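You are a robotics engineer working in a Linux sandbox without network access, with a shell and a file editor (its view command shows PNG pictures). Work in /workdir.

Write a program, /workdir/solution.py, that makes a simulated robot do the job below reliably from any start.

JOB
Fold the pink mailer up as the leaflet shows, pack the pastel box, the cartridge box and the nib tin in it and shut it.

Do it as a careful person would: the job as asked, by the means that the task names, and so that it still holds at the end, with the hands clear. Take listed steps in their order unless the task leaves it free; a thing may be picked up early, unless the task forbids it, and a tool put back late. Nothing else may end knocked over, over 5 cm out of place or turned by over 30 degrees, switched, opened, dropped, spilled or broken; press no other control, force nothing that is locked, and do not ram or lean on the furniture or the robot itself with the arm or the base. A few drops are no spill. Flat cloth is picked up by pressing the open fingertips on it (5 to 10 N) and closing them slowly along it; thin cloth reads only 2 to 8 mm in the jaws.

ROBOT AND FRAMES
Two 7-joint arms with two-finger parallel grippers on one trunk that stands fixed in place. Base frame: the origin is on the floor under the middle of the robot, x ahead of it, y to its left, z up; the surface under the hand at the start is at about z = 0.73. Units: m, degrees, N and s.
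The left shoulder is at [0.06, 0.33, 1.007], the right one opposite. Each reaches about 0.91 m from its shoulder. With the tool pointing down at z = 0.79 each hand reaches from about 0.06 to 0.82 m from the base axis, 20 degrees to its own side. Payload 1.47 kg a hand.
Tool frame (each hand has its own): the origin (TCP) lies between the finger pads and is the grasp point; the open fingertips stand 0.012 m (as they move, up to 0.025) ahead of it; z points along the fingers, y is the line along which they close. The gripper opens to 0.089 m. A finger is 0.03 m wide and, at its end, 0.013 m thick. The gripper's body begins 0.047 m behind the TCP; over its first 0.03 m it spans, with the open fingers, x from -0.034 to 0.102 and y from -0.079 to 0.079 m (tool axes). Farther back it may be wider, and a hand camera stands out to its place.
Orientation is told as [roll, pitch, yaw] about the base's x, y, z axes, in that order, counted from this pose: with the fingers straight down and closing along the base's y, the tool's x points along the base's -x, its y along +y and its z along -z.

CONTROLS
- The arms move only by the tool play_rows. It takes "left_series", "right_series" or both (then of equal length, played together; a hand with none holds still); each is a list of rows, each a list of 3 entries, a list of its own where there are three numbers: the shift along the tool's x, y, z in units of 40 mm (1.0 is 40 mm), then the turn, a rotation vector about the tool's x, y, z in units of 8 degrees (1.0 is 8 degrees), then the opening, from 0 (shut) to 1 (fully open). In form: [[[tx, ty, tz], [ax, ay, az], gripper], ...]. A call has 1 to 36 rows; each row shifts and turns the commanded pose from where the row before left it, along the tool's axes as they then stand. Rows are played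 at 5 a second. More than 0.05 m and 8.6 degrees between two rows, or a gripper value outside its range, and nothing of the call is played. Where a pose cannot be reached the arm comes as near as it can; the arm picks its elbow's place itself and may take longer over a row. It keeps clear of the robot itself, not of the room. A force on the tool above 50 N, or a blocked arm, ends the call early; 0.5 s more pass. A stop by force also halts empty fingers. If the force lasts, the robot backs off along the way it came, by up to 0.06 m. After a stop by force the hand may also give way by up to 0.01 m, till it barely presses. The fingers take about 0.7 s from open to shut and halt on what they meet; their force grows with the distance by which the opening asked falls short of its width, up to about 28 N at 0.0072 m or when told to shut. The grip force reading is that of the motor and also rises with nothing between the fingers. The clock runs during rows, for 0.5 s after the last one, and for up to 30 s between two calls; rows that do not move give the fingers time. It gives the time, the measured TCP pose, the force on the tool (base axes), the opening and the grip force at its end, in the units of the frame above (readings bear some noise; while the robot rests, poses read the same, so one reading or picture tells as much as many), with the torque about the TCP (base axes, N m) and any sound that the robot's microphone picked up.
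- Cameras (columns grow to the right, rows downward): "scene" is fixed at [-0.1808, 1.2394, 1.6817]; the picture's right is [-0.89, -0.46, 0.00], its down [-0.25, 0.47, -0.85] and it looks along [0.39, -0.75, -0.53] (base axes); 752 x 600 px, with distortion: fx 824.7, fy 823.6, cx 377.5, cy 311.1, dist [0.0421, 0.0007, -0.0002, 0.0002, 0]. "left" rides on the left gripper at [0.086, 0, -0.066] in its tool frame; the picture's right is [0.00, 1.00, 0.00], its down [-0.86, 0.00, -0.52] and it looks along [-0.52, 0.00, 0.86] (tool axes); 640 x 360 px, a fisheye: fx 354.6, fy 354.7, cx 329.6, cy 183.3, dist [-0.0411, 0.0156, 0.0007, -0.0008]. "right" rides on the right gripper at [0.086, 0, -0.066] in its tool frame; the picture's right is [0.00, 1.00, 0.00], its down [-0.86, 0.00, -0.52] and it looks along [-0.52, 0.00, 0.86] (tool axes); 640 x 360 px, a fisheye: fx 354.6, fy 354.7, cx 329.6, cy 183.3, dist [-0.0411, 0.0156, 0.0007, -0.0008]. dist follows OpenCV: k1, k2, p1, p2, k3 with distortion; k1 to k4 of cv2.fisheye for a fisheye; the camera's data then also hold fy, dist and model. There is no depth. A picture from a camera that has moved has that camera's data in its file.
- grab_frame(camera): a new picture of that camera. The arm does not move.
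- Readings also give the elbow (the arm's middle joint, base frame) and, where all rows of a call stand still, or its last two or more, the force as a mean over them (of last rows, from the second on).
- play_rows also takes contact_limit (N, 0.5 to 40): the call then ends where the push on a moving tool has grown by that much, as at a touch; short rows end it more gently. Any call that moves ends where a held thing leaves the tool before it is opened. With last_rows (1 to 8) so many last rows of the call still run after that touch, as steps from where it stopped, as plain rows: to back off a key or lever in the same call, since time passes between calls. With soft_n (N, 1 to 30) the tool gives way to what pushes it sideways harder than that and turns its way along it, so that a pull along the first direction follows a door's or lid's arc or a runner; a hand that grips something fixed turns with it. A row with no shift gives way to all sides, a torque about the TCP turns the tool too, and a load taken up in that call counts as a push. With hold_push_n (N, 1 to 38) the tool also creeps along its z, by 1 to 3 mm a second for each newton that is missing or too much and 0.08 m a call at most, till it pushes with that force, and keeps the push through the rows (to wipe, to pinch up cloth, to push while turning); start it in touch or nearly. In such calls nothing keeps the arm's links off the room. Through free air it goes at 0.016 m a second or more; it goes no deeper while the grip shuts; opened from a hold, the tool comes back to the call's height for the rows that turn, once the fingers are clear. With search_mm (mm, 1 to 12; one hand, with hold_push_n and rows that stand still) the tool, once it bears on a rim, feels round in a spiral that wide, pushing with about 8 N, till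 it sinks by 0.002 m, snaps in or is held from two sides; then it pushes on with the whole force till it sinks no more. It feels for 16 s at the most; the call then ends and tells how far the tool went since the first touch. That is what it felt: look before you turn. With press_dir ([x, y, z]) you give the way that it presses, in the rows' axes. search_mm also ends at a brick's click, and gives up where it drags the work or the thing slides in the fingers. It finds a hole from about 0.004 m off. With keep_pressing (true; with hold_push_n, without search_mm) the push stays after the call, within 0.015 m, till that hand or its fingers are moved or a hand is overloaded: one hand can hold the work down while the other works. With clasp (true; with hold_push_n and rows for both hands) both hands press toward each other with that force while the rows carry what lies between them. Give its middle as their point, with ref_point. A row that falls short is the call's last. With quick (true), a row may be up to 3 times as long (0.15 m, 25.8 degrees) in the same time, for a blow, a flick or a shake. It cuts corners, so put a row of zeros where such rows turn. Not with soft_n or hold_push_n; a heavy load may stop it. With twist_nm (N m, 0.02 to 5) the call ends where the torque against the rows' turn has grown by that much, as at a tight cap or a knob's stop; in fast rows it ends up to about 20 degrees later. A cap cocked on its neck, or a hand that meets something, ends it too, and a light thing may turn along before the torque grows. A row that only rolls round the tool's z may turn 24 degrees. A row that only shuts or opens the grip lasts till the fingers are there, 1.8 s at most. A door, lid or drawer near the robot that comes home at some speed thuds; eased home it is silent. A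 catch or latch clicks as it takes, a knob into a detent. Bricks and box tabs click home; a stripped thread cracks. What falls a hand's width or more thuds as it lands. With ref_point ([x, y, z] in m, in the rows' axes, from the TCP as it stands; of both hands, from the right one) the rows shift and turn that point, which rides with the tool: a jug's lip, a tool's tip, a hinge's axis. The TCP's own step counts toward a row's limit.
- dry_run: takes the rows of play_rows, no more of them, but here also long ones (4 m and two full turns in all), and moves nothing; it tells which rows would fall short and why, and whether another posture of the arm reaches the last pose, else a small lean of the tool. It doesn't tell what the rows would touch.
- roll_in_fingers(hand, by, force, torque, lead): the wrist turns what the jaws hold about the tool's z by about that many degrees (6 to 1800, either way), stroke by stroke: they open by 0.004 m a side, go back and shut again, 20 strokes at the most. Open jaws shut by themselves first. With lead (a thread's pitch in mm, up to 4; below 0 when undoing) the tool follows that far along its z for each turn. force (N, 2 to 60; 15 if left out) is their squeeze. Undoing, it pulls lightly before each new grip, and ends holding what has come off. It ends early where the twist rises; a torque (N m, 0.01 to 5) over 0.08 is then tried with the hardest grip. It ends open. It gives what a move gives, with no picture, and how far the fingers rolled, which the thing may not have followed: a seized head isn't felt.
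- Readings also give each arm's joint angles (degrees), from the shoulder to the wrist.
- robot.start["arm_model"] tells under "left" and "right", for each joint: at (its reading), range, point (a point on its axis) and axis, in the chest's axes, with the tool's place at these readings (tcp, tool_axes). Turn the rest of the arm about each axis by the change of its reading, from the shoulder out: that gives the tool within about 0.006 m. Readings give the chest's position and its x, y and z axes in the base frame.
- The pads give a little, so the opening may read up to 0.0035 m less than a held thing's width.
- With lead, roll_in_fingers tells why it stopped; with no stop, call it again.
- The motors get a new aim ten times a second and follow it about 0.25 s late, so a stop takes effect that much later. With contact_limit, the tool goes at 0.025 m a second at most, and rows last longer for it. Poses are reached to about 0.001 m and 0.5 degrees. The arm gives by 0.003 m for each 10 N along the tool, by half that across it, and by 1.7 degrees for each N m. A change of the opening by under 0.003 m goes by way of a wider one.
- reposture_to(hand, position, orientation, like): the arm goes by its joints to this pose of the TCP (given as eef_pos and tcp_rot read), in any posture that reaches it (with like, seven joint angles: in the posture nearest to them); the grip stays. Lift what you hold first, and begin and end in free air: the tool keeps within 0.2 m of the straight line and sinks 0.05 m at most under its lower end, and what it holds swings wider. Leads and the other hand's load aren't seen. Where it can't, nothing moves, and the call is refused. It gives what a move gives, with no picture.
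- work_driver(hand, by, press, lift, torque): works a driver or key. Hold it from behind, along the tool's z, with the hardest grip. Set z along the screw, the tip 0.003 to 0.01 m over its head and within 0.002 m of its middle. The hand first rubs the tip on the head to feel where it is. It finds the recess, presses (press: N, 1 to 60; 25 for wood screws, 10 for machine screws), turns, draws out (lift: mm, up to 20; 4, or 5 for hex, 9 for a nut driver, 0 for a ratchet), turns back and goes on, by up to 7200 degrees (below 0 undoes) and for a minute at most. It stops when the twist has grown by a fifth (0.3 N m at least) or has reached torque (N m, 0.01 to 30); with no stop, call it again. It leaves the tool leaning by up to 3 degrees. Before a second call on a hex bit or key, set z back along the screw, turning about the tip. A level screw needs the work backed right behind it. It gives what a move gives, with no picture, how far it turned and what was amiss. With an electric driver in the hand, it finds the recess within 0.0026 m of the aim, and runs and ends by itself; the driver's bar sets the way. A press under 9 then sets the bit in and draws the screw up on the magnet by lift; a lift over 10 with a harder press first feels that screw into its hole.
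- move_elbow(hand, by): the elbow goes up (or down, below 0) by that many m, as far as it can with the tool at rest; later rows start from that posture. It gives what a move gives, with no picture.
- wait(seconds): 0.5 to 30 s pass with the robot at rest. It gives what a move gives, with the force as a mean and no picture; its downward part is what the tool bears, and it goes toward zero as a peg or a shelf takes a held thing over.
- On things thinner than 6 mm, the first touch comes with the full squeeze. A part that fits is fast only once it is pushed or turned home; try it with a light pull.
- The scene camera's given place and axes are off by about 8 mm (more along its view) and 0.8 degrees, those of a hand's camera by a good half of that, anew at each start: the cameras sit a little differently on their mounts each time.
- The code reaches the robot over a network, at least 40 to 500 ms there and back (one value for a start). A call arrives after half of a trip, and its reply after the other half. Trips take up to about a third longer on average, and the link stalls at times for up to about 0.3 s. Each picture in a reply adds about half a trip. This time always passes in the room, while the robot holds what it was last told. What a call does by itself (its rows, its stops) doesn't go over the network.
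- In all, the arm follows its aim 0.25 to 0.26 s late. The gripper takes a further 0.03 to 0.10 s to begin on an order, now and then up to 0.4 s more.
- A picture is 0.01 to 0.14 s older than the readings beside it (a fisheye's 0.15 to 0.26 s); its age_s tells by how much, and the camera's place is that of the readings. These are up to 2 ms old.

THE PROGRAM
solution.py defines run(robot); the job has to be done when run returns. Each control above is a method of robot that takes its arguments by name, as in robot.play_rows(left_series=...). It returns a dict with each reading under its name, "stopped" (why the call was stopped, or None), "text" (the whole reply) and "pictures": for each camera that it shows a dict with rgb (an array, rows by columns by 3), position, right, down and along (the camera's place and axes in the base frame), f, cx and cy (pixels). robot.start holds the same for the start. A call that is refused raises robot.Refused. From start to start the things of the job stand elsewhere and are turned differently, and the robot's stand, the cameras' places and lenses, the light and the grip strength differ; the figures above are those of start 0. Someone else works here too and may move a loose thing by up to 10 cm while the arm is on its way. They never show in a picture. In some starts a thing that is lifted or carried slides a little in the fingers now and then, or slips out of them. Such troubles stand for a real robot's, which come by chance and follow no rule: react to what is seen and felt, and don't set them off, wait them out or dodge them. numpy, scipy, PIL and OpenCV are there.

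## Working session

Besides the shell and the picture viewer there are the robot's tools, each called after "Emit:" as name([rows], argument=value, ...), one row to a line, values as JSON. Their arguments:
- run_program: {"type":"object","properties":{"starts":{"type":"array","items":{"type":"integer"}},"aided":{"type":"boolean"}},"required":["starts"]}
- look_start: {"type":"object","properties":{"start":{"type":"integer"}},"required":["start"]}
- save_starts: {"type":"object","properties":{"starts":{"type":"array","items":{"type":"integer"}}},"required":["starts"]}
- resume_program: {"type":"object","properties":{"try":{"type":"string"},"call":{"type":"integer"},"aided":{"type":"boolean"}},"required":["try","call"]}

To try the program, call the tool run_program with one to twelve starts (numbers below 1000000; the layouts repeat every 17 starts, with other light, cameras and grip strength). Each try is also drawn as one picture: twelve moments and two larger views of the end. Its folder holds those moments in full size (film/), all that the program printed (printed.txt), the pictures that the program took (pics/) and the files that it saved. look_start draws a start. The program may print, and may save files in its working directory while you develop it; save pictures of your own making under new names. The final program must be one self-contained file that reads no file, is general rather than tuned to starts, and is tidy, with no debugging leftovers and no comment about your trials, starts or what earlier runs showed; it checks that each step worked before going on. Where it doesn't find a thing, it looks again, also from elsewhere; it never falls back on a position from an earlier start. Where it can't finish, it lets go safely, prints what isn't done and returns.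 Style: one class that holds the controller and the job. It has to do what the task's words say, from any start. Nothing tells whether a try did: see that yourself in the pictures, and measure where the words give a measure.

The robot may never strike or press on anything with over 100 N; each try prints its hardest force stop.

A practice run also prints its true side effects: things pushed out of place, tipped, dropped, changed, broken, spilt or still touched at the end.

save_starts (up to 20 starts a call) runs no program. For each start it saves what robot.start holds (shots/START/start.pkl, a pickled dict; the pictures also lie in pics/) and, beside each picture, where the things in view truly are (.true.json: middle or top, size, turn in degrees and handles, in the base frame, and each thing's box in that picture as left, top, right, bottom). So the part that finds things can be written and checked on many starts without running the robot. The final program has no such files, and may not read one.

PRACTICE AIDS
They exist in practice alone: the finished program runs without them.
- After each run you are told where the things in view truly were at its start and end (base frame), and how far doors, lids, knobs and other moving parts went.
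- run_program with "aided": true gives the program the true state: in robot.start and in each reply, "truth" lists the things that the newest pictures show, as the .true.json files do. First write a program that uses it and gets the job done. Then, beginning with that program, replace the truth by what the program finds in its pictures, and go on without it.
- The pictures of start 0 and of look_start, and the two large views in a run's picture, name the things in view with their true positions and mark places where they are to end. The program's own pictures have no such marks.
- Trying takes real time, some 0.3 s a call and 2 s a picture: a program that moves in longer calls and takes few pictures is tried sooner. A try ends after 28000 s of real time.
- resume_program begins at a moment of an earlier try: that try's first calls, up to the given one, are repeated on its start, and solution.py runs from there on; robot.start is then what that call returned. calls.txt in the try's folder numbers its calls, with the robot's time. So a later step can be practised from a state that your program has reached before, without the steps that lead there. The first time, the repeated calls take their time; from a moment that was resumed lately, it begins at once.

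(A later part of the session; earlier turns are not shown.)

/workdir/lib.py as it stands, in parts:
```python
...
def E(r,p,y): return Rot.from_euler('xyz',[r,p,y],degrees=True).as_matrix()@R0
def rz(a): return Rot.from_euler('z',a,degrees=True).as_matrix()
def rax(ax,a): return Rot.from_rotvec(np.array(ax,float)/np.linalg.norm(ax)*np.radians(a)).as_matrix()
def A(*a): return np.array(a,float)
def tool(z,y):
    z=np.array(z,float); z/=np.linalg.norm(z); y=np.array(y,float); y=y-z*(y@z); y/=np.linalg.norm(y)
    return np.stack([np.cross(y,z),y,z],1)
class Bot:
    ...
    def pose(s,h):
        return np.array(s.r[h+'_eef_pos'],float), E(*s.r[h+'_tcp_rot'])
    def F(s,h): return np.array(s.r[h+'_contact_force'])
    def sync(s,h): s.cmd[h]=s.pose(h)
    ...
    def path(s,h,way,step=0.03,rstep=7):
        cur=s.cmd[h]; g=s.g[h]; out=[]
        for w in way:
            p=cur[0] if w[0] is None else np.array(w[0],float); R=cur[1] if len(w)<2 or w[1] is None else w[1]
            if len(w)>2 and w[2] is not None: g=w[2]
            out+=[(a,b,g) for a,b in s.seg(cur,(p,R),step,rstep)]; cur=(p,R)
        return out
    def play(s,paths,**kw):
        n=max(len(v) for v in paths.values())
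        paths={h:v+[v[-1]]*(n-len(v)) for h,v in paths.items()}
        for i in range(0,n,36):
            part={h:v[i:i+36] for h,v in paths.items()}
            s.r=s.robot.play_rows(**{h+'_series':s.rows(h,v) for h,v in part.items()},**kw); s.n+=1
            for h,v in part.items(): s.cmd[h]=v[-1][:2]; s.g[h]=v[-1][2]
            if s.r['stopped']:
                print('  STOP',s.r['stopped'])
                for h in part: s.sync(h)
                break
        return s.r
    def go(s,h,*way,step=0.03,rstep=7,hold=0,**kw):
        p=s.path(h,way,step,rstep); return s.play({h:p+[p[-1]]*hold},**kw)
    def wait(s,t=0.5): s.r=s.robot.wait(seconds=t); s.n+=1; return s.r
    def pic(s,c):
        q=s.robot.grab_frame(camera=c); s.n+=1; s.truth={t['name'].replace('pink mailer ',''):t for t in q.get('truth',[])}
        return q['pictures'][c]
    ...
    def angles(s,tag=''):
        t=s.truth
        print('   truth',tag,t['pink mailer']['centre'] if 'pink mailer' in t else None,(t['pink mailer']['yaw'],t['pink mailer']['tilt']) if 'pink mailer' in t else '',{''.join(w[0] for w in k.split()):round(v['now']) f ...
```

```bash
cd /workdir; python3 - <<'E'
s=open('/workdir/lib.py').read()
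s=s.replace("""            if s.r['stopped']:
                print('  STOP',s.r['stopped'])""","""            s.log(list(part),kw)
            if s.r['stopped']:
                print('  STOP',s.r['stopped'][:90])""")
s=s.replace("""    def go(s,h""","""    def log(s,hs,kw=None):
        with open('log.txt','a') as f:
            notes=[l for l in s.r['text'].split('\\n') if not l.startswith(('time','left_','right_','chest','left joints','right joints'))]
            for h in hs:
                p,R=s.pose(h); c=s.cmd[h]
                f.write(f'{s.n} {h[0]} t={s.r["time"]} cmd={np.round(c[0]*1000,1)} err={np.round((p-c[0])*1000,1)} rerr={np.round(np.degrees(Rot.from_matrix(R@c[1].T).as_rotvec()),1)} F={s.F(h)} gap={s.r[h+"_finger_gap"]} q={[round(v) for v in s.r[h+"_joint angles"]]} {notes or ""}\\n')
    def go(s,h""")
open('/workdir/lib.py','w').write(s)
E
cat > solution.py <<'E'
import sys; sys.path.insert(0,'/workdir')
from lib import *
def run(robot):
    b=Bot(robot)
    R=E(0,0,0); P=A(0.40,0.10,0.775)
    b.go('left',(P,R,0),step=0.02,hold=2)
    b.go('left',(None,),hold=8)
    def cyc(P,z):
        b.go('left',(P,),step=0.004,hold=1)
        b.go('left',(A(P[0],P[1],z),),step=0.002,hold=3)
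    for i in range(2): cyc(P-A(0,0,0.012),0.758)
    for i in range(3): cyc(P-A(0,0,0.012),0.752)
    b.go('left',(P,R,0),step=0.004,hold=2)
    b.go('left',(P,E(0,0,-90),0),step=0.004,hold=2)
    b.go('left',(None,),hold=8)
    for i in range(3): cyc(P-A(0,0,0.012),0.752)
    b.go('left',(P,),step=0.004,hold=2)
    b.go('left',(None,),hold=8)
    for d in (0.001,0.002,0.003,0.002,0.001,0,-0.001):
        b.go('left',(P+A(d,0,d),),hold=1)
E
```

```text
(no output)
```

Emit:
run_program(starts=[0])

```text
start 0: the program ran to its end; ended at 64 s after 30 calls; force stops 0; side effects: none; picture: runs/009_start0/film.png
truly, at the start (base frame, m): pink mailer middle [0.336, -0.126, 0.731], turned -103.0 degrees; pastel box middle [0.499, 0.161, 0.739], turned -111.0 degrees; pink mailer inside top [0.34, -0.126, 0.733], turned -103.0 degrees; cartridge box middle [0.599, 0.105, 0.738], turned -114.0 degrees; nib tin middle [0.302, 0.188, 0.738], turned -58.0 degrees; pink mailer tuck flap middle [0.553, -0.175, 0.731], turned to -0.0 degrees (shut 90.0, open 0.0); pink mailer lid middle [0.484, -0.159, 0.731], turned to -0.0 degrees (shut 90.0, open 0.0); pink mailer right lid wing middle [0.463, -0.254, 0.731], turned to 0.0 degrees (shut 90.0, open 0.0); pink mailer left lid wing middle [0.506, -0.065, 0.731], turned to 0.0 degrees (shut 90.0, open 0.0); pink mailer back wall middle [0.411, -0.143, 0.731], turned to -0.0 degrees (shut 90.0, open 0.0); mailer leaflet middle [0.752, -0.064, 0.863], turned -92.0 degrees; pink mailer right back ear middle [0.386, -0.246, 0.731], turned to 0.0 degrees (shut 90.0, open 0.0); pink mailer left back ear middle [0.433, -0.039, 0.731], turned to 0.0 degrees (shut 90.0, open 0.0); teal art marker cap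 middle [0.42, 0.289, 0.74], turned 82.0 degrees; yellow art marker cap middle [0.328, 0.286, 0.74], turned 102.0 degrees; pink mailer right outer wall middle [0.31, -0.239, 0.731], turned to -0.0 degrees (shut 90.0, open 0.0)
truly, at the end (base frame, m): pink mailer middle [0.336, -0.126, 0.731], turned -103.0 degrees; pastel box middle [0.499, 0.161, 0.739], turned -111.0 degrees; pink mailer inside top [0.34, -0.126, 0.733], turned -103.0 degrees; cartridge box middle [0.599, 0.105, 0.738], turned -114.0 degrees; nib tin middle [0.302, 0.188, 0.738], turned -58.0 degrees; pink mailer left inner wall middle [0.376, 0.047, 0.731], turned to -0.0 degrees (shut 90.0, open 0.0); pink mailer left wall top middle [0.369, 0.018, 0.731], turned to -0.0 degrees (shut 90.0, open 0.0); pink mailer left outer wall middle [0.362, -0.012, 0.731], turned to -0.0 degrees (shut 90.0, open 0.0); pink mailer left back ear middle [0.433, -0.039, 0.731], turned to 0.0 degrees (shut 90.0, open 0.0); pink mailer left front ear middle [0.287, -0.005, 0.731], turned to -0.0 degrees (shut 90.0, open 0.0); teal art marker cap middle [0.42, 0.289, 0.74], turned 82.0 degrees; pink mailer left lid wing middle [0.506, -0.065, 0.731], turned to 0.0 degrees (shut 90.0, open 0.0); yellow art marker cap middle [0.328, 0.286, 0.74], turned 102.0 degrees; pink mailer tuck flap middle [0.553, -0.175, 0.731], turned to -0.0 degrees (shut 90.0, open 0.0); orange art marker cap middle [0.436, 0.341, 0.74], turned 89.0 degrees; pink mailer back wall middle [0.411, -0.143, 0.731], turned to -0.0 degrees (shut 90.0, open 0.0)
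truly, parts that move: pink mailer tuck flap turns from 90 (shut) to 0 (open) degrees: -0 at the start, -0 to -0 on the way, -0 at the end; pink mailer lid turns from 90 (shut) to 0 (open) degrees: -0 at the start, -0 to -0 on the way, -0 at the end; pink mailer right lid wing turns from 90 (shut) to 0 (open) degrees: 0 at the start, 0 to 0 on the way, 0 at the end; pink mailer left lid wing turns from 90 (shut) to 0 (open) degrees: 0 at the start, 0 to 0 on the way, 0 at the end; pink mailer back wall turns from 90 (shut) to 0 (open) degrees: -0 at the start, -0 to -0 on the way, -0 at the end; pink mailer right back ear turns from 90 (shut) to 0 (open) degrees: 0 at the start, 0 to 0 on the way, 0 at the end; pink mailer left back ear turns from 90 (shut) to 0 (open) degrees: 0 at the start, 0 to 0 on the way, 0 at the end; pink mailer right outer wall turns from 90 (shut) to 0 (open) degrees: -0 at the start, -0 to -0 on the way, -0 at the end
```

```bash
cd /workdir; cat $(ls -d runs/* | tail -1)/log.txt
```

```text
1 l t=4.2 cmd=[400. 100. 775.] err=[-0.4 -0.7  0.5] rerr=[0. 0. 0.] F=[ 1.   0.1 -0.2] gap=0.0 q=[43, 10, -8, 141, 3, 29, -148] 
2 l t=6.8 cmd=[400. 100. 775.] err=[-0.4 -0.7  0.6] rerr=[0.  0.  0.1] F=[0.  0.3 0.2] gap=0.0 q=[43, 10, -8, 141, 3, 29, -148] 
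3 l t=8.5 cmd=[400. 100. 763.] err=[0.  0.5 0.8] rerr=[-0.   0.1  0.1] F=[ 0.5 -0.7 -0.5] gap=0.0 q=[42, 12, -8, 141, 4, 27, -149] 
4 l t=10.6 cmd=[400. 100. 758.] err=[0.6 0.4 0.5] rerr=[0.  0.  0.1] F=[0.7 0.1 0.6] gap=0.0 q=[42, 13, -8, 141, 4, 26, -149] 
5 l t=12.0 cmd=[400. 100. 763.] err=[-0.2  1.1 -0.6] rerr=[0.  0.  0.1] F=[-0.2  0.1  0.6] gap=0.0 q=[42, 12, -8, 142, 4, 26, -149] 
6 l t=14.1 cmd=[400. 100. 758.] err=[ 0.8  0.  -0.2] rerr=[0.  0.  0.1] F=[-0.6  0.   0. ] gap=0.0 q=[42, 13, -8, 141, 4, 26, -149] 
7 l t=15.5 cmd=[400. 100. 763.] err=[-0.9  0.   0.3] rerr=[0. 0. 0.] F=[-0.6 -0.1  0.4] gap=0.0 q=[42, 12, -8, 142, 4, 26, -148] 
8 l t=18.2 cmd=[400. 100. 752.] err=[ 0.5 -0.3  2.5] rerr=[-0.1 -0.   0.1] F=[ 0.9 -0.8  2.9] gap=0.0 q=[42, 14, -7, 141, 4, 25, -149] 
9 l t=19.9 cmd=[400. 100. 763.] err=[-0.6  0.4  0.8] rerr=[0.  0.  0.1] F=[ 0.6 -1.   0.3] gap=0.0 q=[42, 12, -8, 142, 4, 26, -148] 
10 l t=22.5 cmd=[400. 100. 752.] err=[-0.9 -0.3  2.4] rerr=[0. 0. 0.] F=[ 0.1 -0.2  1.9] gap=0.0 q=[42, 14, -7, 142, 4, 25, -149] 
11 l t=24.2 cmd=[400. 100. 763.] err=[-0.2  0.1  1.9] rerr=[0.  0.  0.1] F=[-0.4  1.2 -0.9] gap=0.0 q=[42, 12, -7, 142, 3, 27, -148] 
12 l t=26.9 cmd=[400. 100. 752.] err=[ 0.9 -0.1  2.4] rerr=[0.  0.  0.1] F=[1.2 0.4 2.4] gap=0.0 q=[41, 14, -7, 141, 4, 25, -149] 
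13 l t=29.3 cmd=[400. 100. 775.] err=[-0.3  1.2  0.7] rerr=[0.  0.  0.1] F=[0.4 0.  0.4] gap=0.0 q=[41, 10, -7, 142, 3, 28, -148] 
14 l t=33.5 cmd=[400. 100. 775.] err=[0.3 0.  0.4] rerr=[0.  0.  8.5] F=[-0.1 -0.4  0.5] gap=0.0 q=[-48, 93, 93, 134, -90, 95, -175] ['left hand out of reach, approached as far as the arm can: row 13 (row 13: joint 7 at its end (1 is at the shoulder); short by 0.0 m and 7.0 degrees)']
15 l t=37.0 cmd=[400. 100. 775.] err=[1.1 0.3 1.3] rerr=[0.  0.  8.6] F=[ 0.6 -0.4 -0.4] gap=0.0 q=[-48, 93, 94, 134, -90, 95, -175] 
16 l t=38.6 cmd=[400. 100. 763.] err=[0.6 1.1 0.2] rerr=[0.  0.  8.5] F=[-0.2  0.7 -0.2] gap=0.0 q=[-48, 93, 92, 134, -91, 93, -175] 
17 l t=41.3 cmd=[400. 100. 752.] err=[ 0.1 -0.1  2.5] rerr=[0.  0.  8.5] F=[ 0.6 -0.7  2.2] gap=0.0 q=[-48, 90, 89, 134, -91, 89, -175] 
18 l t=42.9 cmd=[400. 100. 763.] err=[-0.5  0.   2. ] rerr=[0.  0.  8.5] F=[ 0.1  0.3 -0.2] gap=0.0 q=[-48, 89, 91, 134, -89, 90, -175] 
19 l t=45.6 cmd=[400. 100. 752.] err=[0.8 0.4 2.2] rerr=[0.  0.  8.5] F=[-0.8  0.1  2. ] gap=0.0 q=[-48, 90, 89, 134, -91, 90, -175] 
20 l t=47.3 cmd=[400. 100. 763.] err=[0.5 0.4 0.7] rerr=[0.  0.  8.5] F=[-0.3  0.2 -0.5] gap=0.0 q=[-48, 89, 90, 134, -89, 89, -175] 
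21 l t=49.9 cmd=[400. 100. 752.] err=[0.3 0.9 2.7] rerr=[0.  0.  8.5] F=[-0.6  0.1  0.6] gap=0.0 q=[-48, 90, 89, 134, -91, 90, -175] 
22 l t=52.4 cmd=[400. 100. 775.] err=[ 0.4 -1.2  1.4] rerr=[0.  0.  8.6] F=[-0.6 -0.7 -0.9] gap=0.0 q=[-48, 90, 92, 134, -88, 92, -175] 
23 l t=55.0 cmd=[400. 100. 775.] err=[ 0.3 -1.2  1.4] rerr=[0.  0.  8.5] F=[0.3 0.3 0.5] gap=0.0 q=[-48, 90, 92, 134, -88, 92, -175] 
24 l t=56.3 cmd=[401. 100. 776.] err=[ 0.3 -0.2  1.7] rerr=[0.  0.  8.6] F=[-0.3  0.7 -0.7] gap=0.0 q=[-48, 90, 93, 134, -88, 92, -175] 
25 l t=57.5 cmd=[402. 100. 777.] err=[ 0.1 -0.1  1.8] rerr=[0.  0.  8.6] F=[0.4 1.1 0. ] gap=0.0 q=[-48, 92, 94, 134, -89, 94, -175] 
26 l t=58.8 cmd=[403. 100. 778.] err=[0.1 0.6 1.7] rerr=[0.  0.  8.6] F=[-0.4 -0.3  0.9] gap=0.0 q=[-48, 92, 94, 134, -89, 94, -176] 
27 l t=60.1 cmd=[402. 100. 777.] err=[-0.1  0.6  1.2] rerr=[0.  0.  8.5] F=[-1.2  0.7 -0.3] gap=0.0 q=[-48, 95, 94, 134, -90, 96, -175] 
28 l t=61.4 cmd=[401. 100. 776.] err=[-0.3  1.1  1.1] rerr=[0.  0.  8.5] F=[-0.4 -0.6  0.4] gap=0.0 q=[-48, 95, 94, 134, -90, 96, -175] 
29 l t=62.6 cmd=[400. 100. 775.] err=[1.  0.9 1. ] rerr=[0.  0.  8.5] F=[ 0.5 -0.3  0.6] gap=0.0 q=[-48, 95, 94, 134, -91, 96, -175] 
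30 l t=63.9 cmd=[399. 100. 774.] err=[-0.4  0.   2. ] rerr=[0.  0.  8.5] F=[-0.4 -0.1  0.2] gap=0.0 q=[-48, 95, 94, 134, -91, 96, -175] 
```

```bash
cd /workdir; python3 - <<'E'
s=open('/workdir/lib.py').read()
s=s.replace("""            if s.r['stopped']:
                print('  STOP'""","""            if 'out of reach' in s.r['text'] or 'short by' in s.r['text']:
                print('  SHORT',[l for l in s.r['text'].split('\\n') if 'short' in l or 'reach' in l])
                for h in part:
                    if h+' hand' in s.r['text']: s.sync(h)
            if s.r['stopped']:
                print('  STOP'""")
open('/workdir/lib.py','w').write(s)
E
cat > solution.py <<'E'
import sys; sys.path.insert(0,'/workdir')
from lib import *
def run(robot):
    b=Bot(robot)
    for g,tipz,w in ((0,0.0244,0.0),):
      for yaw,name,half in ((0,'roll',0.008),(90,'pitch',0.015)):
        for a in (0,8,16,25,35,45,55):
            R=rax([1,0,0],-a)@E(0,0,yaw); tip=A(0.39,0.09,0.73+half*np.sin(np.radians(a)))
            P=tip-R[:,2]*tipz
            b.go('left',(P+A(0,0,0.015),R,g),step=0.02)
            b.go('left',(P+A(0,0,-0.004),R,g),step=0.003,hold=3)
            p,Rm=b.pose('left'); print(name,a,np.round(Rm[2],3),round((p[2]-0.73)*1000,1),b.r['left_mean force'][2])
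            b.go('left',(P+A(0,0,0.02),R,g),step=0.02)
E
```

```text
(no output)
```

Emit:
run_program(starts=[0])

```text
start 0: the program ran to its end; ended at 83 s after 42 calls; force stops 0; side effects: none; picture: runs/010_start0/film.png
truly, at the start (base frame, m): pink mailer middle [0.336, -0.126, 0.731], turned -103.0 degrees; pastel box middle [0.499, 0.161, 0.739], turned -111.0 degrees; pink mailer inside top [0.34, -0.126, 0.733], turned -103.0 degrees; cartridge box middle [0.599, 0.105, 0.738], turned -114.0 degrees; nib tin middle [0.302, 0.188, 0.738], turned -58.0 degrees; pink mailer tuck flap middle [0.553, -0.175, 0.731], turned to -0.0 degrees (shut 90.0, open 0.0); pink mailer lid middle [0.484, -0.159, 0.731], turned to -0.0 degrees (shut 90.0, open 0.0); pink mailer right lid wing middle [0.463, -0.254, 0.731], turned to 0.0 degrees (shut 90.0, open 0.0); pink mailer left lid wing middle [0.506, -0.065, 0.731], turned to 0.0 degrees (shut 90.0, open 0.0); pink mailer back wall middle [0.411, -0.143, 0.731], turned to -0.0 degrees (shut 90.0, open 0.0); mailer leaflet middle [0.752, -0.064, 0.863], turned -92.0 degrees; pink mailer right back ear middle [0.386, -0.246, 0.731], turned to 0.0 degrees (shut 90.0, open 0.0); pink mailer left back ear middle [0.433, -0.039, 0.731], turned to 0.0 degrees (shut 90.0, open 0.0); teal art marker cap middle [0.42, 0.289, 0.74], turned 82.0 degrees; yellow art marker cap middle [0.328, 0.286, 0.74], turned 102.0 degrees; pink mailer right outer wall middle [0.31, -0.239, 0.731], turned to -0.0 degrees (shut 90.0, open 0.0)
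truly, at the end (base frame, m): pink mailer middle [0.336, -0.126, 0.732], turned -103.0 degrees; pastel box middle [0.499, 0.161, 0.739], turned -111.0 degrees; pink mailer inside top [0.34, -0.127, 0.733], turned -103.0 degrees; cartridge box middle [0.599, 0.105, 0.738], turned -114.0 degrees; nib tin middle [0.302, 0.188, 0.738], turned -58.0 degrees; pink mailer left inner wall middle [0.376, 0.047, 0.732], turned to -0.3 degrees (shut 90.0, open 0.0); pink mailer left wall top middle [0.369, 0.017, 0.732], turned to -0.0 degrees (shut 90.0, open 0.0); pink mailer left outer wall middle [0.362, -0.013, 0.732], turned to 0.2 degrees (shut 90.0, open 0.0); pink mailer left back ear middle [0.433, -0.039, 0.731], turned to -0.0 degrees (shut 90.0, open 0.0); pink mailer left front ear middle [0.287, -0.005, 0.732], turned to -0.0 degrees (shut 90.0, open 0.0); teal art marker cap middle [0.42, 0.289, 0.74], turned 82.0 degrees; yellow art marker cap middle [0.328, 0.286, 0.74], turned 102.0 degrees; pink mailer left lid wing middle [0.506, -0.065, 0.732], turned to -0.0 degrees (shut 90.0, open 0.0); orange art marker cap middle [0.436, 0.341, 0.74], turned 89.0 degrees; blue art marker cap middle [0.307, 0.336, 0.74], turned 102.0 degrees; pink mailer tuck flap middle [0.553, -0.176, 0.732], turned to -0.0 degrees (shut 90.0, open 0.0)
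truly, parts that move: pink mailer tuck flap turns from 90 (shut) to 0 (open) degrees: -0 at the start, -0 to -0 on the way, -0 at the end; pink mailer lid turns from 90 (shut) to 0 (open) degrees: -0 at the start, -0 to -0 on the way, -0 at the end; pink mailer right lid wing turns from 90 (shut) to 0 (open) degrees: 0 at the start, 0 to 0 on the way, 0 at the end; pink mailer left lid wing turns from 90 (shut) to 0 (open) degrees: 0 at the start, 0 to 0 on the way, -0 at the end; pink mailer back wall turns from 90 (shut) to 0 (open) degrees: -0 at the start, -0 to -0 on the way, 0 at the end; pink mailer right back ear turns from 90 (shut) to 0 (open) degrees: 0 at the start, 0 to 0 on the way, 0 at the end; pink mailer left back ear turns from 90 (shut) to 0 (open) degrees: 0 at the start, 0 to 0 on the way, -0 at the end; pink mailer right outer wall turns from 90 (shut) to 0 (open) degrees: -0 at the start, -0 to -0 on the way, -0 at the end
roll 0 [ 0.002  0.002 -1.   ] 24.4 10.88
roll 8 [-0.    -0.137 -0.991] 24.9 6.98
roll 16 [-0.003 -0.274 -0.962] 25.4 9.57
roll 25 [-0.005 -0.421 -0.907] 25.0 13.05
roll 35 [-0.002 -0.576 -0.817] 24.4 12.55
roll 45 [ 0.    -0.71  -0.705] 23.3 11.56
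roll 55 [-0.007 -0.812 -0.584] 22.7 12.4
pitch 0 [ 0.005  0.    -1.   ] 26.1 13.34
pitch 8 [ 0.134  0.    -0.991] 26.2 7.18
pitch 16 [ 0.272  0.    -0.962] 27.4 6.8
pitch 25 [ 0.423 -0.002 -0.906] 28.3 13.87
pitch 35 [ 0.575 -0.003 -0.818] 28.5 9.68
pitch 45 [ 0.705 -0.001 -0.71 ] 27.8 10.43
pitch 55 [ 0.821 -0.003 -0.571] 26.3 14.1
```

```bash
cd /workdir; cat > solution.py <<'E'
import sys; sys.path.insert(0,'/workdir')
from lib import *
O=A(0.336,-0.1255,0.73); RM=rz(-103)
def W(x,y,z): return O+RM@A(x,y,z)/1000
def D(*v): return RM@A(*v)
def M(p): return RM.T@(p-O)*1000
def run(robot):
    b=Bot(robot)
    def tcp(tip,R): return tip-R[:,2]*0.0244
    def sh(t):
        p,R=b.pose('left'); print(t,'tip',np.round(M(p+R[:,2]*0.0244),1),'F',np.round(RM.T@A(*b.r['left_mean force']),1),'hold',np.round(RM.T@b.F('right'),1))
    Rr=rax(D(0,1,0),25)@tool([0,0,-1],D(-1,0,0))
    Rl=tool([0,0,-1],D(1,0,0)); print(Rl)
    b.go('right',(tcp(W(60,25,100),Rr),Rr,0),(tcp(W(60,25,8),Rr),Rr,0),step=0.02,hold=2)
    b.go('right',(None,),hold=8,hold_push_n=12,keep_pressing=True,press_dir=list(b.cmd['right'][1].T@A(0,0,-1)))
    b.go('left',(tcp(W(-55,-125,200),Rl),E(0,0,80),0),(tcp(W(-55,-125,100),Rl),Rl,0),(tcp(W(-55,-125,10),Rl),Rl,0),step=0.02,hold=2)
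    for y in (-125,-121,-118,-116):
        b.go('left',(tcp(W(-55,y,-0.5),Rl),Rl,0),step=0.002,hold=2); sh(y)
    y=-116
    def arc(a): 
        r=55; a=np.radians(a)
        return (tcp(W(-55,y+55-r*np.cos(a),r*np.sin(a)),Rl),Rl,0)
    b.go('left',*[arc(a) for a in range(0,11,2)],hold=2); sh('10')
    b.go('left',*[arc(a) for a in range(12,21,2)],hold=2); sh('20')
    b.pic('left'); b.angles()
    b.go('left',*[arc(a) for a in range(22,47,3)],hold=2); sh('46')
    b.pic('left'); b.angles()
    b.go('left',(tcp(W(-55,-140,40),Rl),),step=0.005,hold=2); sh('off')
    b.pic('left'); b.angles()
E
```

```text
(no output)
```

Emit:
run_program(starts=[0], aided=true)

```text
start 0: the program ran to its end; ended at 35 s after 14 calls; force stops 0; side effects: post box is still touched; picture: runs/011_start0/film.png
truly, at the start (base frame, m): pink mailer middle [0.336, -0.126, 0.731], turned -103.0 degrees; pastel box middle [0.499, 0.161, 0.739], turned -111.0 degrees; pink mailer inside top [0.34, -0.126, 0.733], turned -103.0 degrees; cartridge box middle [0.599, 0.105, 0.738], turned -114.0 degrees; nib tin middle [0.302, 0.188, 0.738], turned -58.0 degrees; pink mailer tuck flap middle [0.553, -0.175, 0.731], turned to -0.0 degrees (shut 90.0, open 0.0); pink mailer lid middle [0.484, -0.159, 0.731], turned to -0.0 degrees (shut 90.0, open 0.0); pink mailer right lid wing middle [0.463, -0.254, 0.731], turned to 0.0 degrees (shut 90.0, open 0.0); pink mailer left lid wing middle [0.506, -0.065, 0.731], turned to 0.0 degrees (shut 90.0, open 0.0); pink mailer back wall middle [0.411, -0.143, 0.731], turned to -0.0 degrees (shut 90.0, open 0.0); mailer leaflet middle [0.752, -0.064, 0.863], turned -92.0 degrees; pink mailer right back ear middle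 [0.386, -0.246, 0.731], turned to 0.0 degrees (shut 90.0, open 0.0); pink mailer left back ear middle [0.433, -0.039, 0.731], turned to 0.0 degrees (shut 90.0, open 0.0); teal art marker cap middle [0.42, 0.289, 0.74], turned 82.0 degrees; yellow art marker cap middle [0.328, 0.286, 0.74], turned 102.0 degrees; pink mailer right outer wall middle [0.31, -0.239, 0.731], turned to -0.0 degrees (shut 90.0, open 0.0)
truly, at the end (base frame, m): pink mailer middle [0.338, -0.125, 0.731], turned -104.0 degrees; pastel box middle [0.499, 0.161, 0.739], turned -111.0 degrees; pink mailer inside top [0.342, -0.126, 0.733], turned -104.0 degrees; cartridge box middle [0.599, 0.105, 0.738], turned -114.0 degrees; nib tin middle [0.302, 0.188, 0.738], turned -58.0 degrees; pink mailer right outer wall middle [0.311, -0.238, 0.732], turned to 0.0 degrees (shut 90.0, open 0.0); pink mailer right back ear middle [0.386, -0.246, 0.732], turned to 0.0 degrees (shut 90.0, open 0.0); pink mailer right wall top middle [0.303, -0.268, 0.732], turned to -0.0 degrees (shut 90.0, open 0.0); pink mailer back wall middle [0.413, -0.143, 0.731], turned to 0.0 degrees (shut 90.0, open 0.0); pink mailer front wall middle [0.264, -0.107, 0.732], turned to 1.1 degrees (shut 90.0, open 0.0); pink mailer left front ear middle [0.29, -0.004, 0.732], turned to -0.0 degrees (shut 90.0, open 0.0); pink mailer right front ear middle [0.24, -0.21, 0.732], turned to 0.0 degrees (shut 90.0, open 0.0); pink mailer right inner wall middle [0.296, -0.297, 0.732], turned to -0.0 degrees (shut 90.0, open 0.0); pink mailer right lid wing middle [0.462, -0.255, 0.731], turned to 0.0 degrees (shut 90.0, open 0.0); pink mailer lid middle [0.485, -0.161, 0.732], turned to -0.0 degrees (shut 90.0, open 0.0); pink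 mailer left outer wall middle [0.366, -0.012, 0.732], turned to -0.0 degrees (shut 90.0, open 0.0)
truly, parts that move: pink mailer tuck flap turns from 90 (shut) to 0 (open) degrees: -0 at the start, -0 to -0 on the way, -0 at the end; pink mailer lid turns from 90 (shut) to 0 (open) degrees: -0 at the start, -0 to -0 on the way, -0 at the end; pink mailer right lid wing turns from 90 (shut) to 0 (open) degrees: 0 at the start, 0 to 0 on the way, 0 at the end; pink mailer left lid wing turns from 90 (shut) to 0 (open) degrees: 0 at the start, 0 to 0 on the way, 0 at the end; pink mailer back wall turns from 90 (shut) to 0 (open) degrees: -0 at the start, -0 to -0 on the way, 0 at the end; pink mailer right back ear turns from 90 (shut) to 0 (open) degrees: 0 at the start, 0 to 0 on the way, 0 at the end; pink mailer left back ear turns from 90 (shut) to 0 (open) degrees: 0 at the start, 0 to 0 on the way, -0 at the end; pink mailer right outer wall turns from 90 (shut) to 0 (open) degrees: -0 at the start, -0 to -0 on the way, 0 at the end
[[ 0.9744 -0.225   0.    ]
 [-0.225  -0.9744  0.    ]
 [ 0.      0.     -1.    ]]
-125 tip [ -55.5 -124.6    0.2] F [0.3 0.2 0.5] hold [ 2.5 -1.3 11.9]
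-121 tip [ -55.2 -120.7    0. ] F [ 0.1  0.1 -0. ] hold [ 2.6 -1.4 11.6]
-118 tip [ -55.  -118.3    0.1] F [-1.  -2.7  3.5] hold [ 2.7 -1.4 12.4]
-116 tip [ -55.  -118.3    0.1] F [-1.4 -5.6  5.3] hold [ 1.4 -2.2 11.7]
10 tip [ -55.5 -114.5    9.6] F [ 0.1  0.1 -0.1] hold [ 1.2 -0.1 11.6]
20 tip [ -55.4 -112.    19.2] F [-0.4 -0.2 -0.3] hold [ 1.1  0.4 11.8]
   truth  [0.338, -0.125, 0.731] (-104.0, 0) {'fw': 1}
46 tip [-55.5 -98.7  39.4] F [ 0.1 -0.  -0.2] hold [ 1.1 -0.  13. ]
   truth  [0.338, -0.125, 0.731] (-104.0, 0) {'fw': 1}
off tip [ -55.6 -139.4   40.6] F [0.1 0.3 0.1] hold [ 1.4 -0.7 12.1]
   truth  [0.338, -0.125, 0.731] (-104.0, 0) {'fw': 1}
```

```bash
cd /workdir; cat > solution.py <<'E'
import sys; sys.path.insert(0,'/workdir')
from lib import *
O=A(0.336,-0.1255,0.73); RM=rz(-103)
def W(x,y,z): return O+RM@A(x,y,z)/1000
def D(*v): return RM@A(*v)
def M(p): return RM.T@(p-O)*1000
def run(robot):
    b=Bot(robot)
    def tcp(tip,R): return tip-R[:,2]*0.0244
    def sh(t):
        p,R=b.pose('left'); print(t,'tip',np.round(M(p+R[:,2]*0.0244),1),'F',np.round(RM.T@A(*b.r['left_mean force']),2),'hold',np.round(RM.T@b.F('right'),1))
    Rr=rax(D(-1,0,0),25)@tool([0,0,-1],D(1,0,0))
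    Rl=tool([0,0,-1],D(-1,0,0))
    b.go('right',(tcp(W(-20,35,200),Rr),E(0,0,-90),0),(tcp(W(-20,35,100),Rr),Rr,0),(tcp(W(-20,35,12),Rr),Rr,0),step=0.02,hold=2)
    b.go('right',(None,),hold=8,hold_push_n=14,keep_pressing=True,press_dir=list(b.cmd['right'][1].T@A(0,0,-1)))
    X=-22
    b.go('left',(tcp(W(X,-135,100),Rl),Rl,0),(tcp(W(X,-125,10),Rl),Rl,0),step=0.02,hold=2)
    for y in (-122,-116):
        b.go('left',(tcp(W(X,y,-0.5),Rl),Rl,0),step=0.002,hold=2); sh(y)
    y=-116
    def arc(a): 
        r=55-min(a,20)/20*1.5; a=np.radians(a)
        return (tcp(W(X,y+55-r*np.cos(a),r*np.sin(a)),Rl),Rl,0)
    b.go('left',*[arc(a) for a in range(0,11,2)],hold=2); sh('10')
    b.go('left',*[arc(a) for a in range(12,21,2)],hold=2); sh('20')
    b.pic('left'); b.angles()
    b.go('left',*[arc(a) for a in range(22,47,3)],hold=2); sh('46')
    b.pic('left'); b.angles()
    b.go('left',(tcp(W(X,-140,40),Rl),),step=0.005,hold=2); sh('off')
    b.pic('left'); b.angles()
E
```

```text
(no output)
```

Emit:
run_program(starts=[0], aided=true)

```text
start 0: the program ran to its end; ended at 48 s after 14 calls; force stops 0; side effects: post box is still touched; post box back is still touched; picture: runs/012_start0/film.png
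truly, at the start (base frame, m): pink mailer middle [0.336, -0.126, 0.731], turned -103.0 degrees; pastel box middle [0.499, 0.161, 0.739], turned -111.0 degrees; pink mailer inside top [0.34, -0.126, 0.733], turned -103.0 degrees; cartridge box middle [0.599, 0.105, 0.738], turned -114.0 degrees; nib tin middle [0.302, 0.188, 0.738], turned -58.0 degrees; pink mailer tuck flap middle [0.553, -0.175, 0.731], turned to -0.0 degrees (shut 90.0, open 0.0); pink mailer lid middle [0.484, -0.159, 0.731], turned to -0.0 degrees (shut 90.0, open 0.0); pink mailer right lid wing middle [0.463, -0.254, 0.731], turned to 0.0 degrees (shut 90.0, open 0.0); pink mailer left lid wing middle [0.506, -0.065, 0.731], turned to 0.0 degrees (shut 90.0, open 0.0); pink mailer back wall middle [0.411, -0.143, 0.731], turned to -0.0 degrees (shut 90.0, open 0.0); mailer leaflet middle [0.752, -0.064, 0.863], turned -92.0 degrees; pink mailer right back ear middle [0.386, -0.246, 0.731], turned to 0.0 degrees (shut 90.0, open 0.0); pink mailer left back ear middle [0.433, -0.039, 0.731], turned to 0.0 degrees (shut 90.0, open 0.0); teal art marker cap middle [0.42, 0.289, 0.74], turned 82.0 degrees; yellow art marker cap middle [0.328, 0.286, 0.74], turned 102.0 degrees; pink mailer right outer wall middle [0.31, -0.239, 0.731], turned to -0.0 degrees (shut 90.0, open 0.0)
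truly, at the end (base frame, m): pink mailer middle [0.342, -0.126, 0.731], turned -103.0 degrees; pastel box middle [0.499, 0.161, 0.739], turned -111.0 degrees; pink mailer inside top [0.346, -0.127, 0.733], turned -103.0 degrees; cartridge box middle [0.599, 0.105, 0.738], turned -114.0 degrees; nib tin middle [0.302, 0.188, 0.738], turned -58.0 degrees; pink mailer back wall middle [0.417, -0.143, 0.731], turned to 0.0 degrees (shut 90.0, open 0.0); pink mailer left back ear middle [0.439, -0.039, 0.732], turned to 0.1 degrees (shut 90.0, open 0.0); pink mailer front wall middle [0.268, -0.109, 0.732], turned to 0.1 degrees (shut 90.0, open 0.0); pink mailer left outer wall middle [0.368, -0.013, 0.732], turned to 0.4 degrees (shut 90.0, open 0.0); pink mailer lid middle [0.49, -0.16, 0.732], turned to 0.2 degrees (shut 90.0, open 0.0); pink mailer left front ear middle [0.293, -0.006, 0.732], turned to -0.0 degrees (shut 90.0, open 0.0); pink mailer right back ear middle [0.392, -0.246, 0.732], turned to 0.1 degrees (shut 90.0, open 0.0); pink mailer left lid wing middle [0.512, -0.065, 0.732], turned to 0.0 degrees (shut 90.0, open 0.0); pink mailer left wall top middle [0.375, 0.017, 0.732], turned to -0.0 degrees (shut 90.0, open 0.0); pink mailer right outer wall middle [0.317, -0.239, 0.732], turned to 0.3 degrees (shut 90.0, open 0.0); pink mailer right front ear middle [0.246, -0.213, 0.732], turned to -0.0 degrees (shut 90.0, open 0.0)
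truly, parts that move: pink mailer tuck flap turns from 90 (shut) to 0 (open) degrees: -0 at the start, -0 to -0 on the way, -0 at the end; pink mailer lid turns from 90 (shut) to 0 (open) degrees: -0 at the start, -0 to 0.2 on the way, 0.2 at the end; pink mailer right lid wing turns from 90 (shut) to 0 (open) degrees: 0 at the start, 0 to 0 on the way, -0 at the end; pink mailer left lid wing turns from 90 (shut) to 0 (open) degrees: 0 at the start, 0 to 0 on the way, 0 at the end; pink mailer back wall turns from 90 (shut) to 0 (open) degrees: -0 at the start, -0 to 10.5 on the way, 0 at the end; pink mailer right back ear turns from 90 (shut) to 0 (open) degrees: 0 at the start, 0 to 0.1 on the way, 0.1 at the end; pink mailer left back ear turns from 90 (shut) to 0 (open) degrees: 0 at the start, 0 to 0.1 on the way, 0.1 at the end; pink mailer right outer wall turns from 90 (shut) to 0 (open) degrees: -0 at the start, -0 to 1.5 on the way, 0.3 at the end
  SHORT ['left hand out of reach, approached as far as the arm can: row 16 (row 16: the arm would meet the other arm; short by 0.005 m and 0.0 degrees)']
-122 tip [ -24.1 -121.8    0. ] F [-1.52 -0.56  3.72] hold [ 2.4 -2.  13.2]
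-116 tip [ -23.2 -118.1   -0.1] F [-1.57 -4.57  6.79] hold [ 2.4 -1.2 13.6]
10 tip [ -23.8 -117.4    6.7] F [ 0.98 -3.42 -0.29] hold [ 2.5 -0.2 13.5]
20 tip [ -24.1 -116.3   16.3] F [-0.01 -7.04 -0.44] hold [ 1.8 -0.2 12.5]
   truth  [0.338, -0.125, 0.736] (-103.0, 5) {'bw': 5, 'fw': 2, 'low': 1, 'row': 1}
46 tip [ -23.7 -107.9   34.8] F [ -0.23 -13.61   1.59] hold [ 1.3  7.5 14.2]
   truth  [0.344, -0.126, 0.74] (-103.0, 10) {'bw': 10, 'fw': 7, 'low': 1, 'row': 2}
off tip [ -23.8 -140.3   40.2] F [-0.15 -0.24  0.04] hold [ 1.9  5.7 14.3]
   truth  [0.342, -0.126, 0.731] (-103.0, 0) {}
```

```bash
cd /workdir; cat >> lib.py <<'E'
GAP=0.0888
def ahead(gap): return -0.02985+np.sqrt(0.055**2-(gap/2-0.0089)**2)
E
cat > solution.py <<'E'
import sys; sys.path.insert(0,'/workdir')
from lib import *
O=A(0.336,-0.1255,0.73); RM=rz(-103)
def W(x,y,z): return O+RM@A(x,y,z)/1000
def D(*v): return RM@A(*v)
def M(p): return RM.T@(p-O)*1000
def run(robot):
    b=Bot(robot); h='right'
    R=tool([0,0,-1],D(0,1,0)); X=30
    def at(y,z,phi,gap):
        Rr=rax(D(-1,0,0),phi)@R; gap/=1000
        return (W(X,y,z)-Rr[:,1]*gap/2-Rr[:,2]*ahead(gap),Rr,gap/GAP)
    def sh(t):
        p,R=b.pose(h); g=b.r[h+'_finger_gap']; c=p+R[:,2]*ahead(g)
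        print(t,'A',np.round(M(c+R[:,1]*g/2),1),'B',np.round(M(c-R[:,1]*g/2),1),'gap',g,b.r[h+'_finger_force'],'F',np.round(RM.T@A(*b.r[h+'_mean force']),1),'M',np.round(RM.T@b.r[h+'_moment'],2))
    b.go(h,at(-36,150,0,74),at(-36,12,-1.5,74),step=0.02,hold=2); sh('over')
    b.go(h,at(-36,-2,-1.5,74),step=0.003,hold=2); sh('down')
    b.go(h,*[at(-36,-2,-1.5,g) for g in (72,70,68,66,64)],step=0.003,hold=3); sh('close')
    def lift(phi): 
        z=-2+6.8*np.sin(np.radians(max(phi,0)))
        return at(-36,z,phi,64-max(phi,0)/40*2)
    for a in (10,20,30,40):
        b.go(h,*[lift(p) for p in range(a-8,a+1,2)],hold=2); sh(a)
        b.pic(h); b.angles()
    b.go(h,at(-36,2.4,40,80),step=0.003,hold=3); sh('open')
    b.pic(h); b.angles()
    b.go(h,at(-36,60,20,80),step=0.01,hold=3); b.wait(10)
    b.pic(h); b.angles()
E
```

```text
(no output)
```

Emit:
run_program(starts=[0], aided=true)

```text
start 0: the program ran to its end; ended at 38 s after 16 calls; force stops 0; side effects: none; picture: runs/013_start0/film.png
truly, at the start (base frame, m): pink mailer middle [0.336, -0.126, 0.731], turned -103.0 degrees; pastel box middle [0.499, 0.161, 0.739], turned -111.0 degrees; pink mailer inside top [0.34, -0.126, 0.733], turned -103.0 degrees; cartridge box middle [0.599, 0.105, 0.738], turned -114.0 degrees; nib tin middle [0.302, 0.188, 0.738], turned -58.0 degrees; pink mailer tuck flap middle [0.553, -0.175, 0.731], turned to -0.0 degrees (shut 90.0, open 0.0); pink mailer lid middle [0.484, -0.159, 0.731], turned to -0.0 degrees (shut 90.0, open 0.0); pink mailer right lid wing middle [0.463, -0.254, 0.731], turned to 0.0 degrees (shut 90.0, open 0.0); pink mailer left lid wing middle [0.506, -0.065, 0.731], turned to 0.0 degrees (shut 90.0, open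 0.0); pink mailer back wall middle [0.411, -0.143, 0.731], turned to -0.0 degrees (shut 90.0, open 0.0); mailer leaflet middle [0.752, -0.064, 0.863], turned -92.0 degrees; pink mailer right back ear middle [0.386, -0.246, 0.731], turned to 0.0 degrees (shut 90.0, open 0.0); pink mailer left back ear middle [0.433, -0.039, 0.731], turned to 0.0 degrees (shut 90.0, open 0.0); teal art marker cap middle [0.42, 0.289, 0.74], turned 82.0 degrees; yellow art marker cap middle [0.328, 0.286, 0.74], turned 102.0 degrees; pink mailer right outer wall middle [0.31, -0.239, 0.731], turned to -0.0 degrees (shut 90.0, open 0.0)
truly, at the end (base frame, m): pink mailer middle [0.339, -0.126, 0.732], turned -102.0 degrees; pastel box middle [0.499, 0.161, 0.739], turned -111.0 degrees; pink mailer inside top [0.343, -0.127, 0.733], turned -102.0 degrees; cartridge box middle [0.599, 0.105, 0.738], turned -114.0 degrees; nib tin middle [0.302, 0.188, 0.738], turned -58.0 degrees; pink mailer front wall middle [0.265, -0.109, 0.732], turned to 0.1 degrees (shut 90.0, open 0.0); pink mailer right front ear middle [0.243, -0.213, 0.732], turned to 0.0 degrees (shut 90.0, open 0.0); pink mailer right outer wall middle [0.314, -0.239, 0.732], turned to 0.2 degrees (shut 90.0, open 0.0); pink mailer left front ear middle [0.289, -0.006, 0.732], turned to 0.0 degrees (shut 90.0, open 0.0); pink mailer right wall top middle [0.308, -0.269, 0.732], turned to -0.0 degrees (shut 90.0, open 0.0); pink mailer back wall middle [0.414, -0.142, 0.732], turned to -0.0 degrees (shut 90.0, open 0.0); pink mailer left outer wall middle [0.364, -0.012, 0.732], turned to 0.0 degrees (shut 90.0, open 0.0); pink mailer right inner wall middle [0.301, -0.298, 0.732], turned to -0.0 degrees (shut 90.0, open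 0.0); pink mailer right back ear middle [0.39, -0.246, 0.732], turned to 0.2 degrees (shut 90.0, open 0.0); pink mailer left wall top middle [0.371, 0.018, 0.732], turned to -0.0 degrees (shut 90.0, open 0.0); pink mailer left back ear middle [0.436, -0.038, 0.732], turned to 0.0 degrees (shut 90.0, open 0.0)
truly, parts that move: pink mailer tuck flap turns from 90 (shut) to 0 (open) degrees: -0 at the start, -0 to -0 on the way, -0 at the end; pink mailer lid turns from 90 (shut) to 0 (open) degrees: -0 at the start, -0 to -0 on the way, -0 at the end; pink mailer right lid wing turns from 90 (shut) to 0 (open) degrees: 0 at the start, 0 to 0 on the way, 0 at the end; pink mailer left lid wing turns from 90 (shut) to 0 (open) degrees: 0 at the start, 0 to 0 on the way, 0 at the end; pink mailer back wall turns from 90 (shut) to 0 (open) degrees: -0 at the start, -0 to -0 on the way, -0 at the end; pink mailer right back ear turns from 90 (shut) to 0 (open) degrees: 0 at the start, 0 to 0.2 on the way, 0.2 at the end; pink mailer left back ear turns from 90 (shut) to 0 (open) degrees: 0 at the start, 0 to 0 on the way, 0 at the end; pink mailer right outer wall turns from 90 (shut) to 0 (open) degrees: -0 at the start, -0 to 0.6 on the way, 0.2 at the end
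over A [ 29.7 -35.8  11.6] B [  29.9 -109.7    9.8] gap 0.0739 0.1 F [ 0.1 -0.3 -0.4] M [-0.01 -0.02 -0.03]
down A [ 26.2 -32.    0.1] B [  25.8 -108.3   -3. ] gap 0.0764 4.5 F [ 1.4  3.7 10.9] M [ 0.46 -0.06 -0.03]
close A [ 26.1 -36.6   1.2] B [  26.3 -106.4   -2.5] gap 0.0699 23.3 F [ -0.7 -16.2  15.4] M [ 0.9   0.   -0.23]
10 A [ 28.4 -33.6   1. ] B [ 28.4 -97.9  11.5] gap 0.0651 1.6 F [0.  2.2 6. ] M [ 0.21 -0.01  0.01]
   truth  [0.343, -0.126, 0.731] (-103.0, 0) {}
20 A [ 29.4 -34.    1.4] B [ 29.7 -94.8  23. ] gap 0.0645 0.4 F [-0.6  0.9  3.4] M [ 0.14 -0.01  0.  ]
   truth  [0.343, -0.127, 0.731] (-103.0, 0) {}
30 A [ 28.4 -36.3   1.1] B [ 28.3 -91.   32.5] gap 0.0631 0.8 F [-0.9  1.2  3.2] M [0.11 0.02 0.01]
   truth  [0.341, -0.125, 0.731] (-103.0, 0) {}
40 A [ 29.1 -35.8   1.7] B [ 29.  -84.2  42.3] gap 0.0631 0.1 F [-0.2  0.3  2.4] M [ 0.06 -0.03  0.03]
   truth  [0.341, -0.126, 0.731] (-103.0, 0) {}
open A [ 29.4 -36.1   2.2] B [ 29.4 -98.1  54. ] gap 0.0808 0.2 F [-0.2  0.3  2.6] M [0.07 0.01 0.02]
   truth  [0.339, -0.125, 0.732] (-103.0, 0) {}
   truth  [0.339, -0.126, 0.732] (-102.0, 0) {}
```

```bash
cd /workdir; cat > solution.py <<'E'
import sys; sys.path.insert(0,'/workdir')
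from lib import *
O=A(0.336,-0.1255,0.73); RM=rz(-103)
def W(x,y,z): return O+RM@A(x,y,z)/1000
def D(*v): return RM@A(*v)
def M(p): return RM.T@(p-O)*1000
def run(robot):
    global O,RM
    b=Bot(robot); h='right'
    R=tool([0,0,-1],D(0,1,0)); X=30
    def at(y,z,phi,gap):
        Rr=rax(D(-1,0,0),phi)@R; gap/=1000
        return (W(X,y,z)-Rr[:,1]*gap/2-Rr[:,2]*ahead(gap),Rr,gap/GAP)
    def sh(t):
        p,R=b.pose(h); g=b.r[h+'_finger_gap']; c=p+R[:,2]*ahead(g)
        print(t,'A',np.round(M(c+R[:,1]*g/2),1),'B',np.round(M(c-R[:,1]*g/2),1),'gap',g,b.r[h+'_finger_force'],'F',np.round(RM.T@A(*b.r[h+'_mean force']),1),'M',np.round(RM.T@b.r[h+'_moment'],2))
    X=0
    b.go(h,at(40,150,0,70),at(40,12,0,70),step=0.02,hold=2)
    b.go(h,at(40,-1,0,70),step=0.003,hold=2); sh('down')
    p,Rr,g=at(40,-1,0,70)
    b.go(h,(p+A(0.05,0,0),rz(13)@Rr,g),step=0.004,rstep=2,hold=2); sh('drag')
    b.go(h,(p+A(0.05,0,0.1),),step=0.02,hold=2)
    b.pic(h); b.angles()
    t=b.truth['pink mailer']; O=A(*t['centre'][:2],0.73); RM=rz(t['yaw']); R=tool([0,0,-1],D(0,1,0)); X=30
    b.go(h,at(-36,50,0,74),at(-36,12,-1.5,74),step=0.02,hold=2); sh('over')
    b.go(h,at(-36,-1,-1.5,74),step=0.003,hold=2); sh('down')
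    b.go(h,*[at(-36,-1,-1.5,g) for g in (72,70,68,66,64)],step=0.003,hold=3); sh('close')
    def lift(phi): 
        z=-2+6.8*np.sin(np.radians(max(phi,0)))
        return at(-36,z,phi,64-max(phi,0)/40*2)
    for a in (10,20,30,40):
        b.go(h,*[lift(p) for p in range(a-8,a+1,2)],hold=2); sh(a)
        b.pic(h); b.angles()
    b.go(h,at(-36,2.4,40,80),step=0.003,hold=3); sh('open')
    b.pic(h); b.angles()
    b.go(h,at(-36,60,20,80),step=0.01,hold=3); b.wait(10)
    b.pic(h); b.angles()
E
```

```text
(no output)
```

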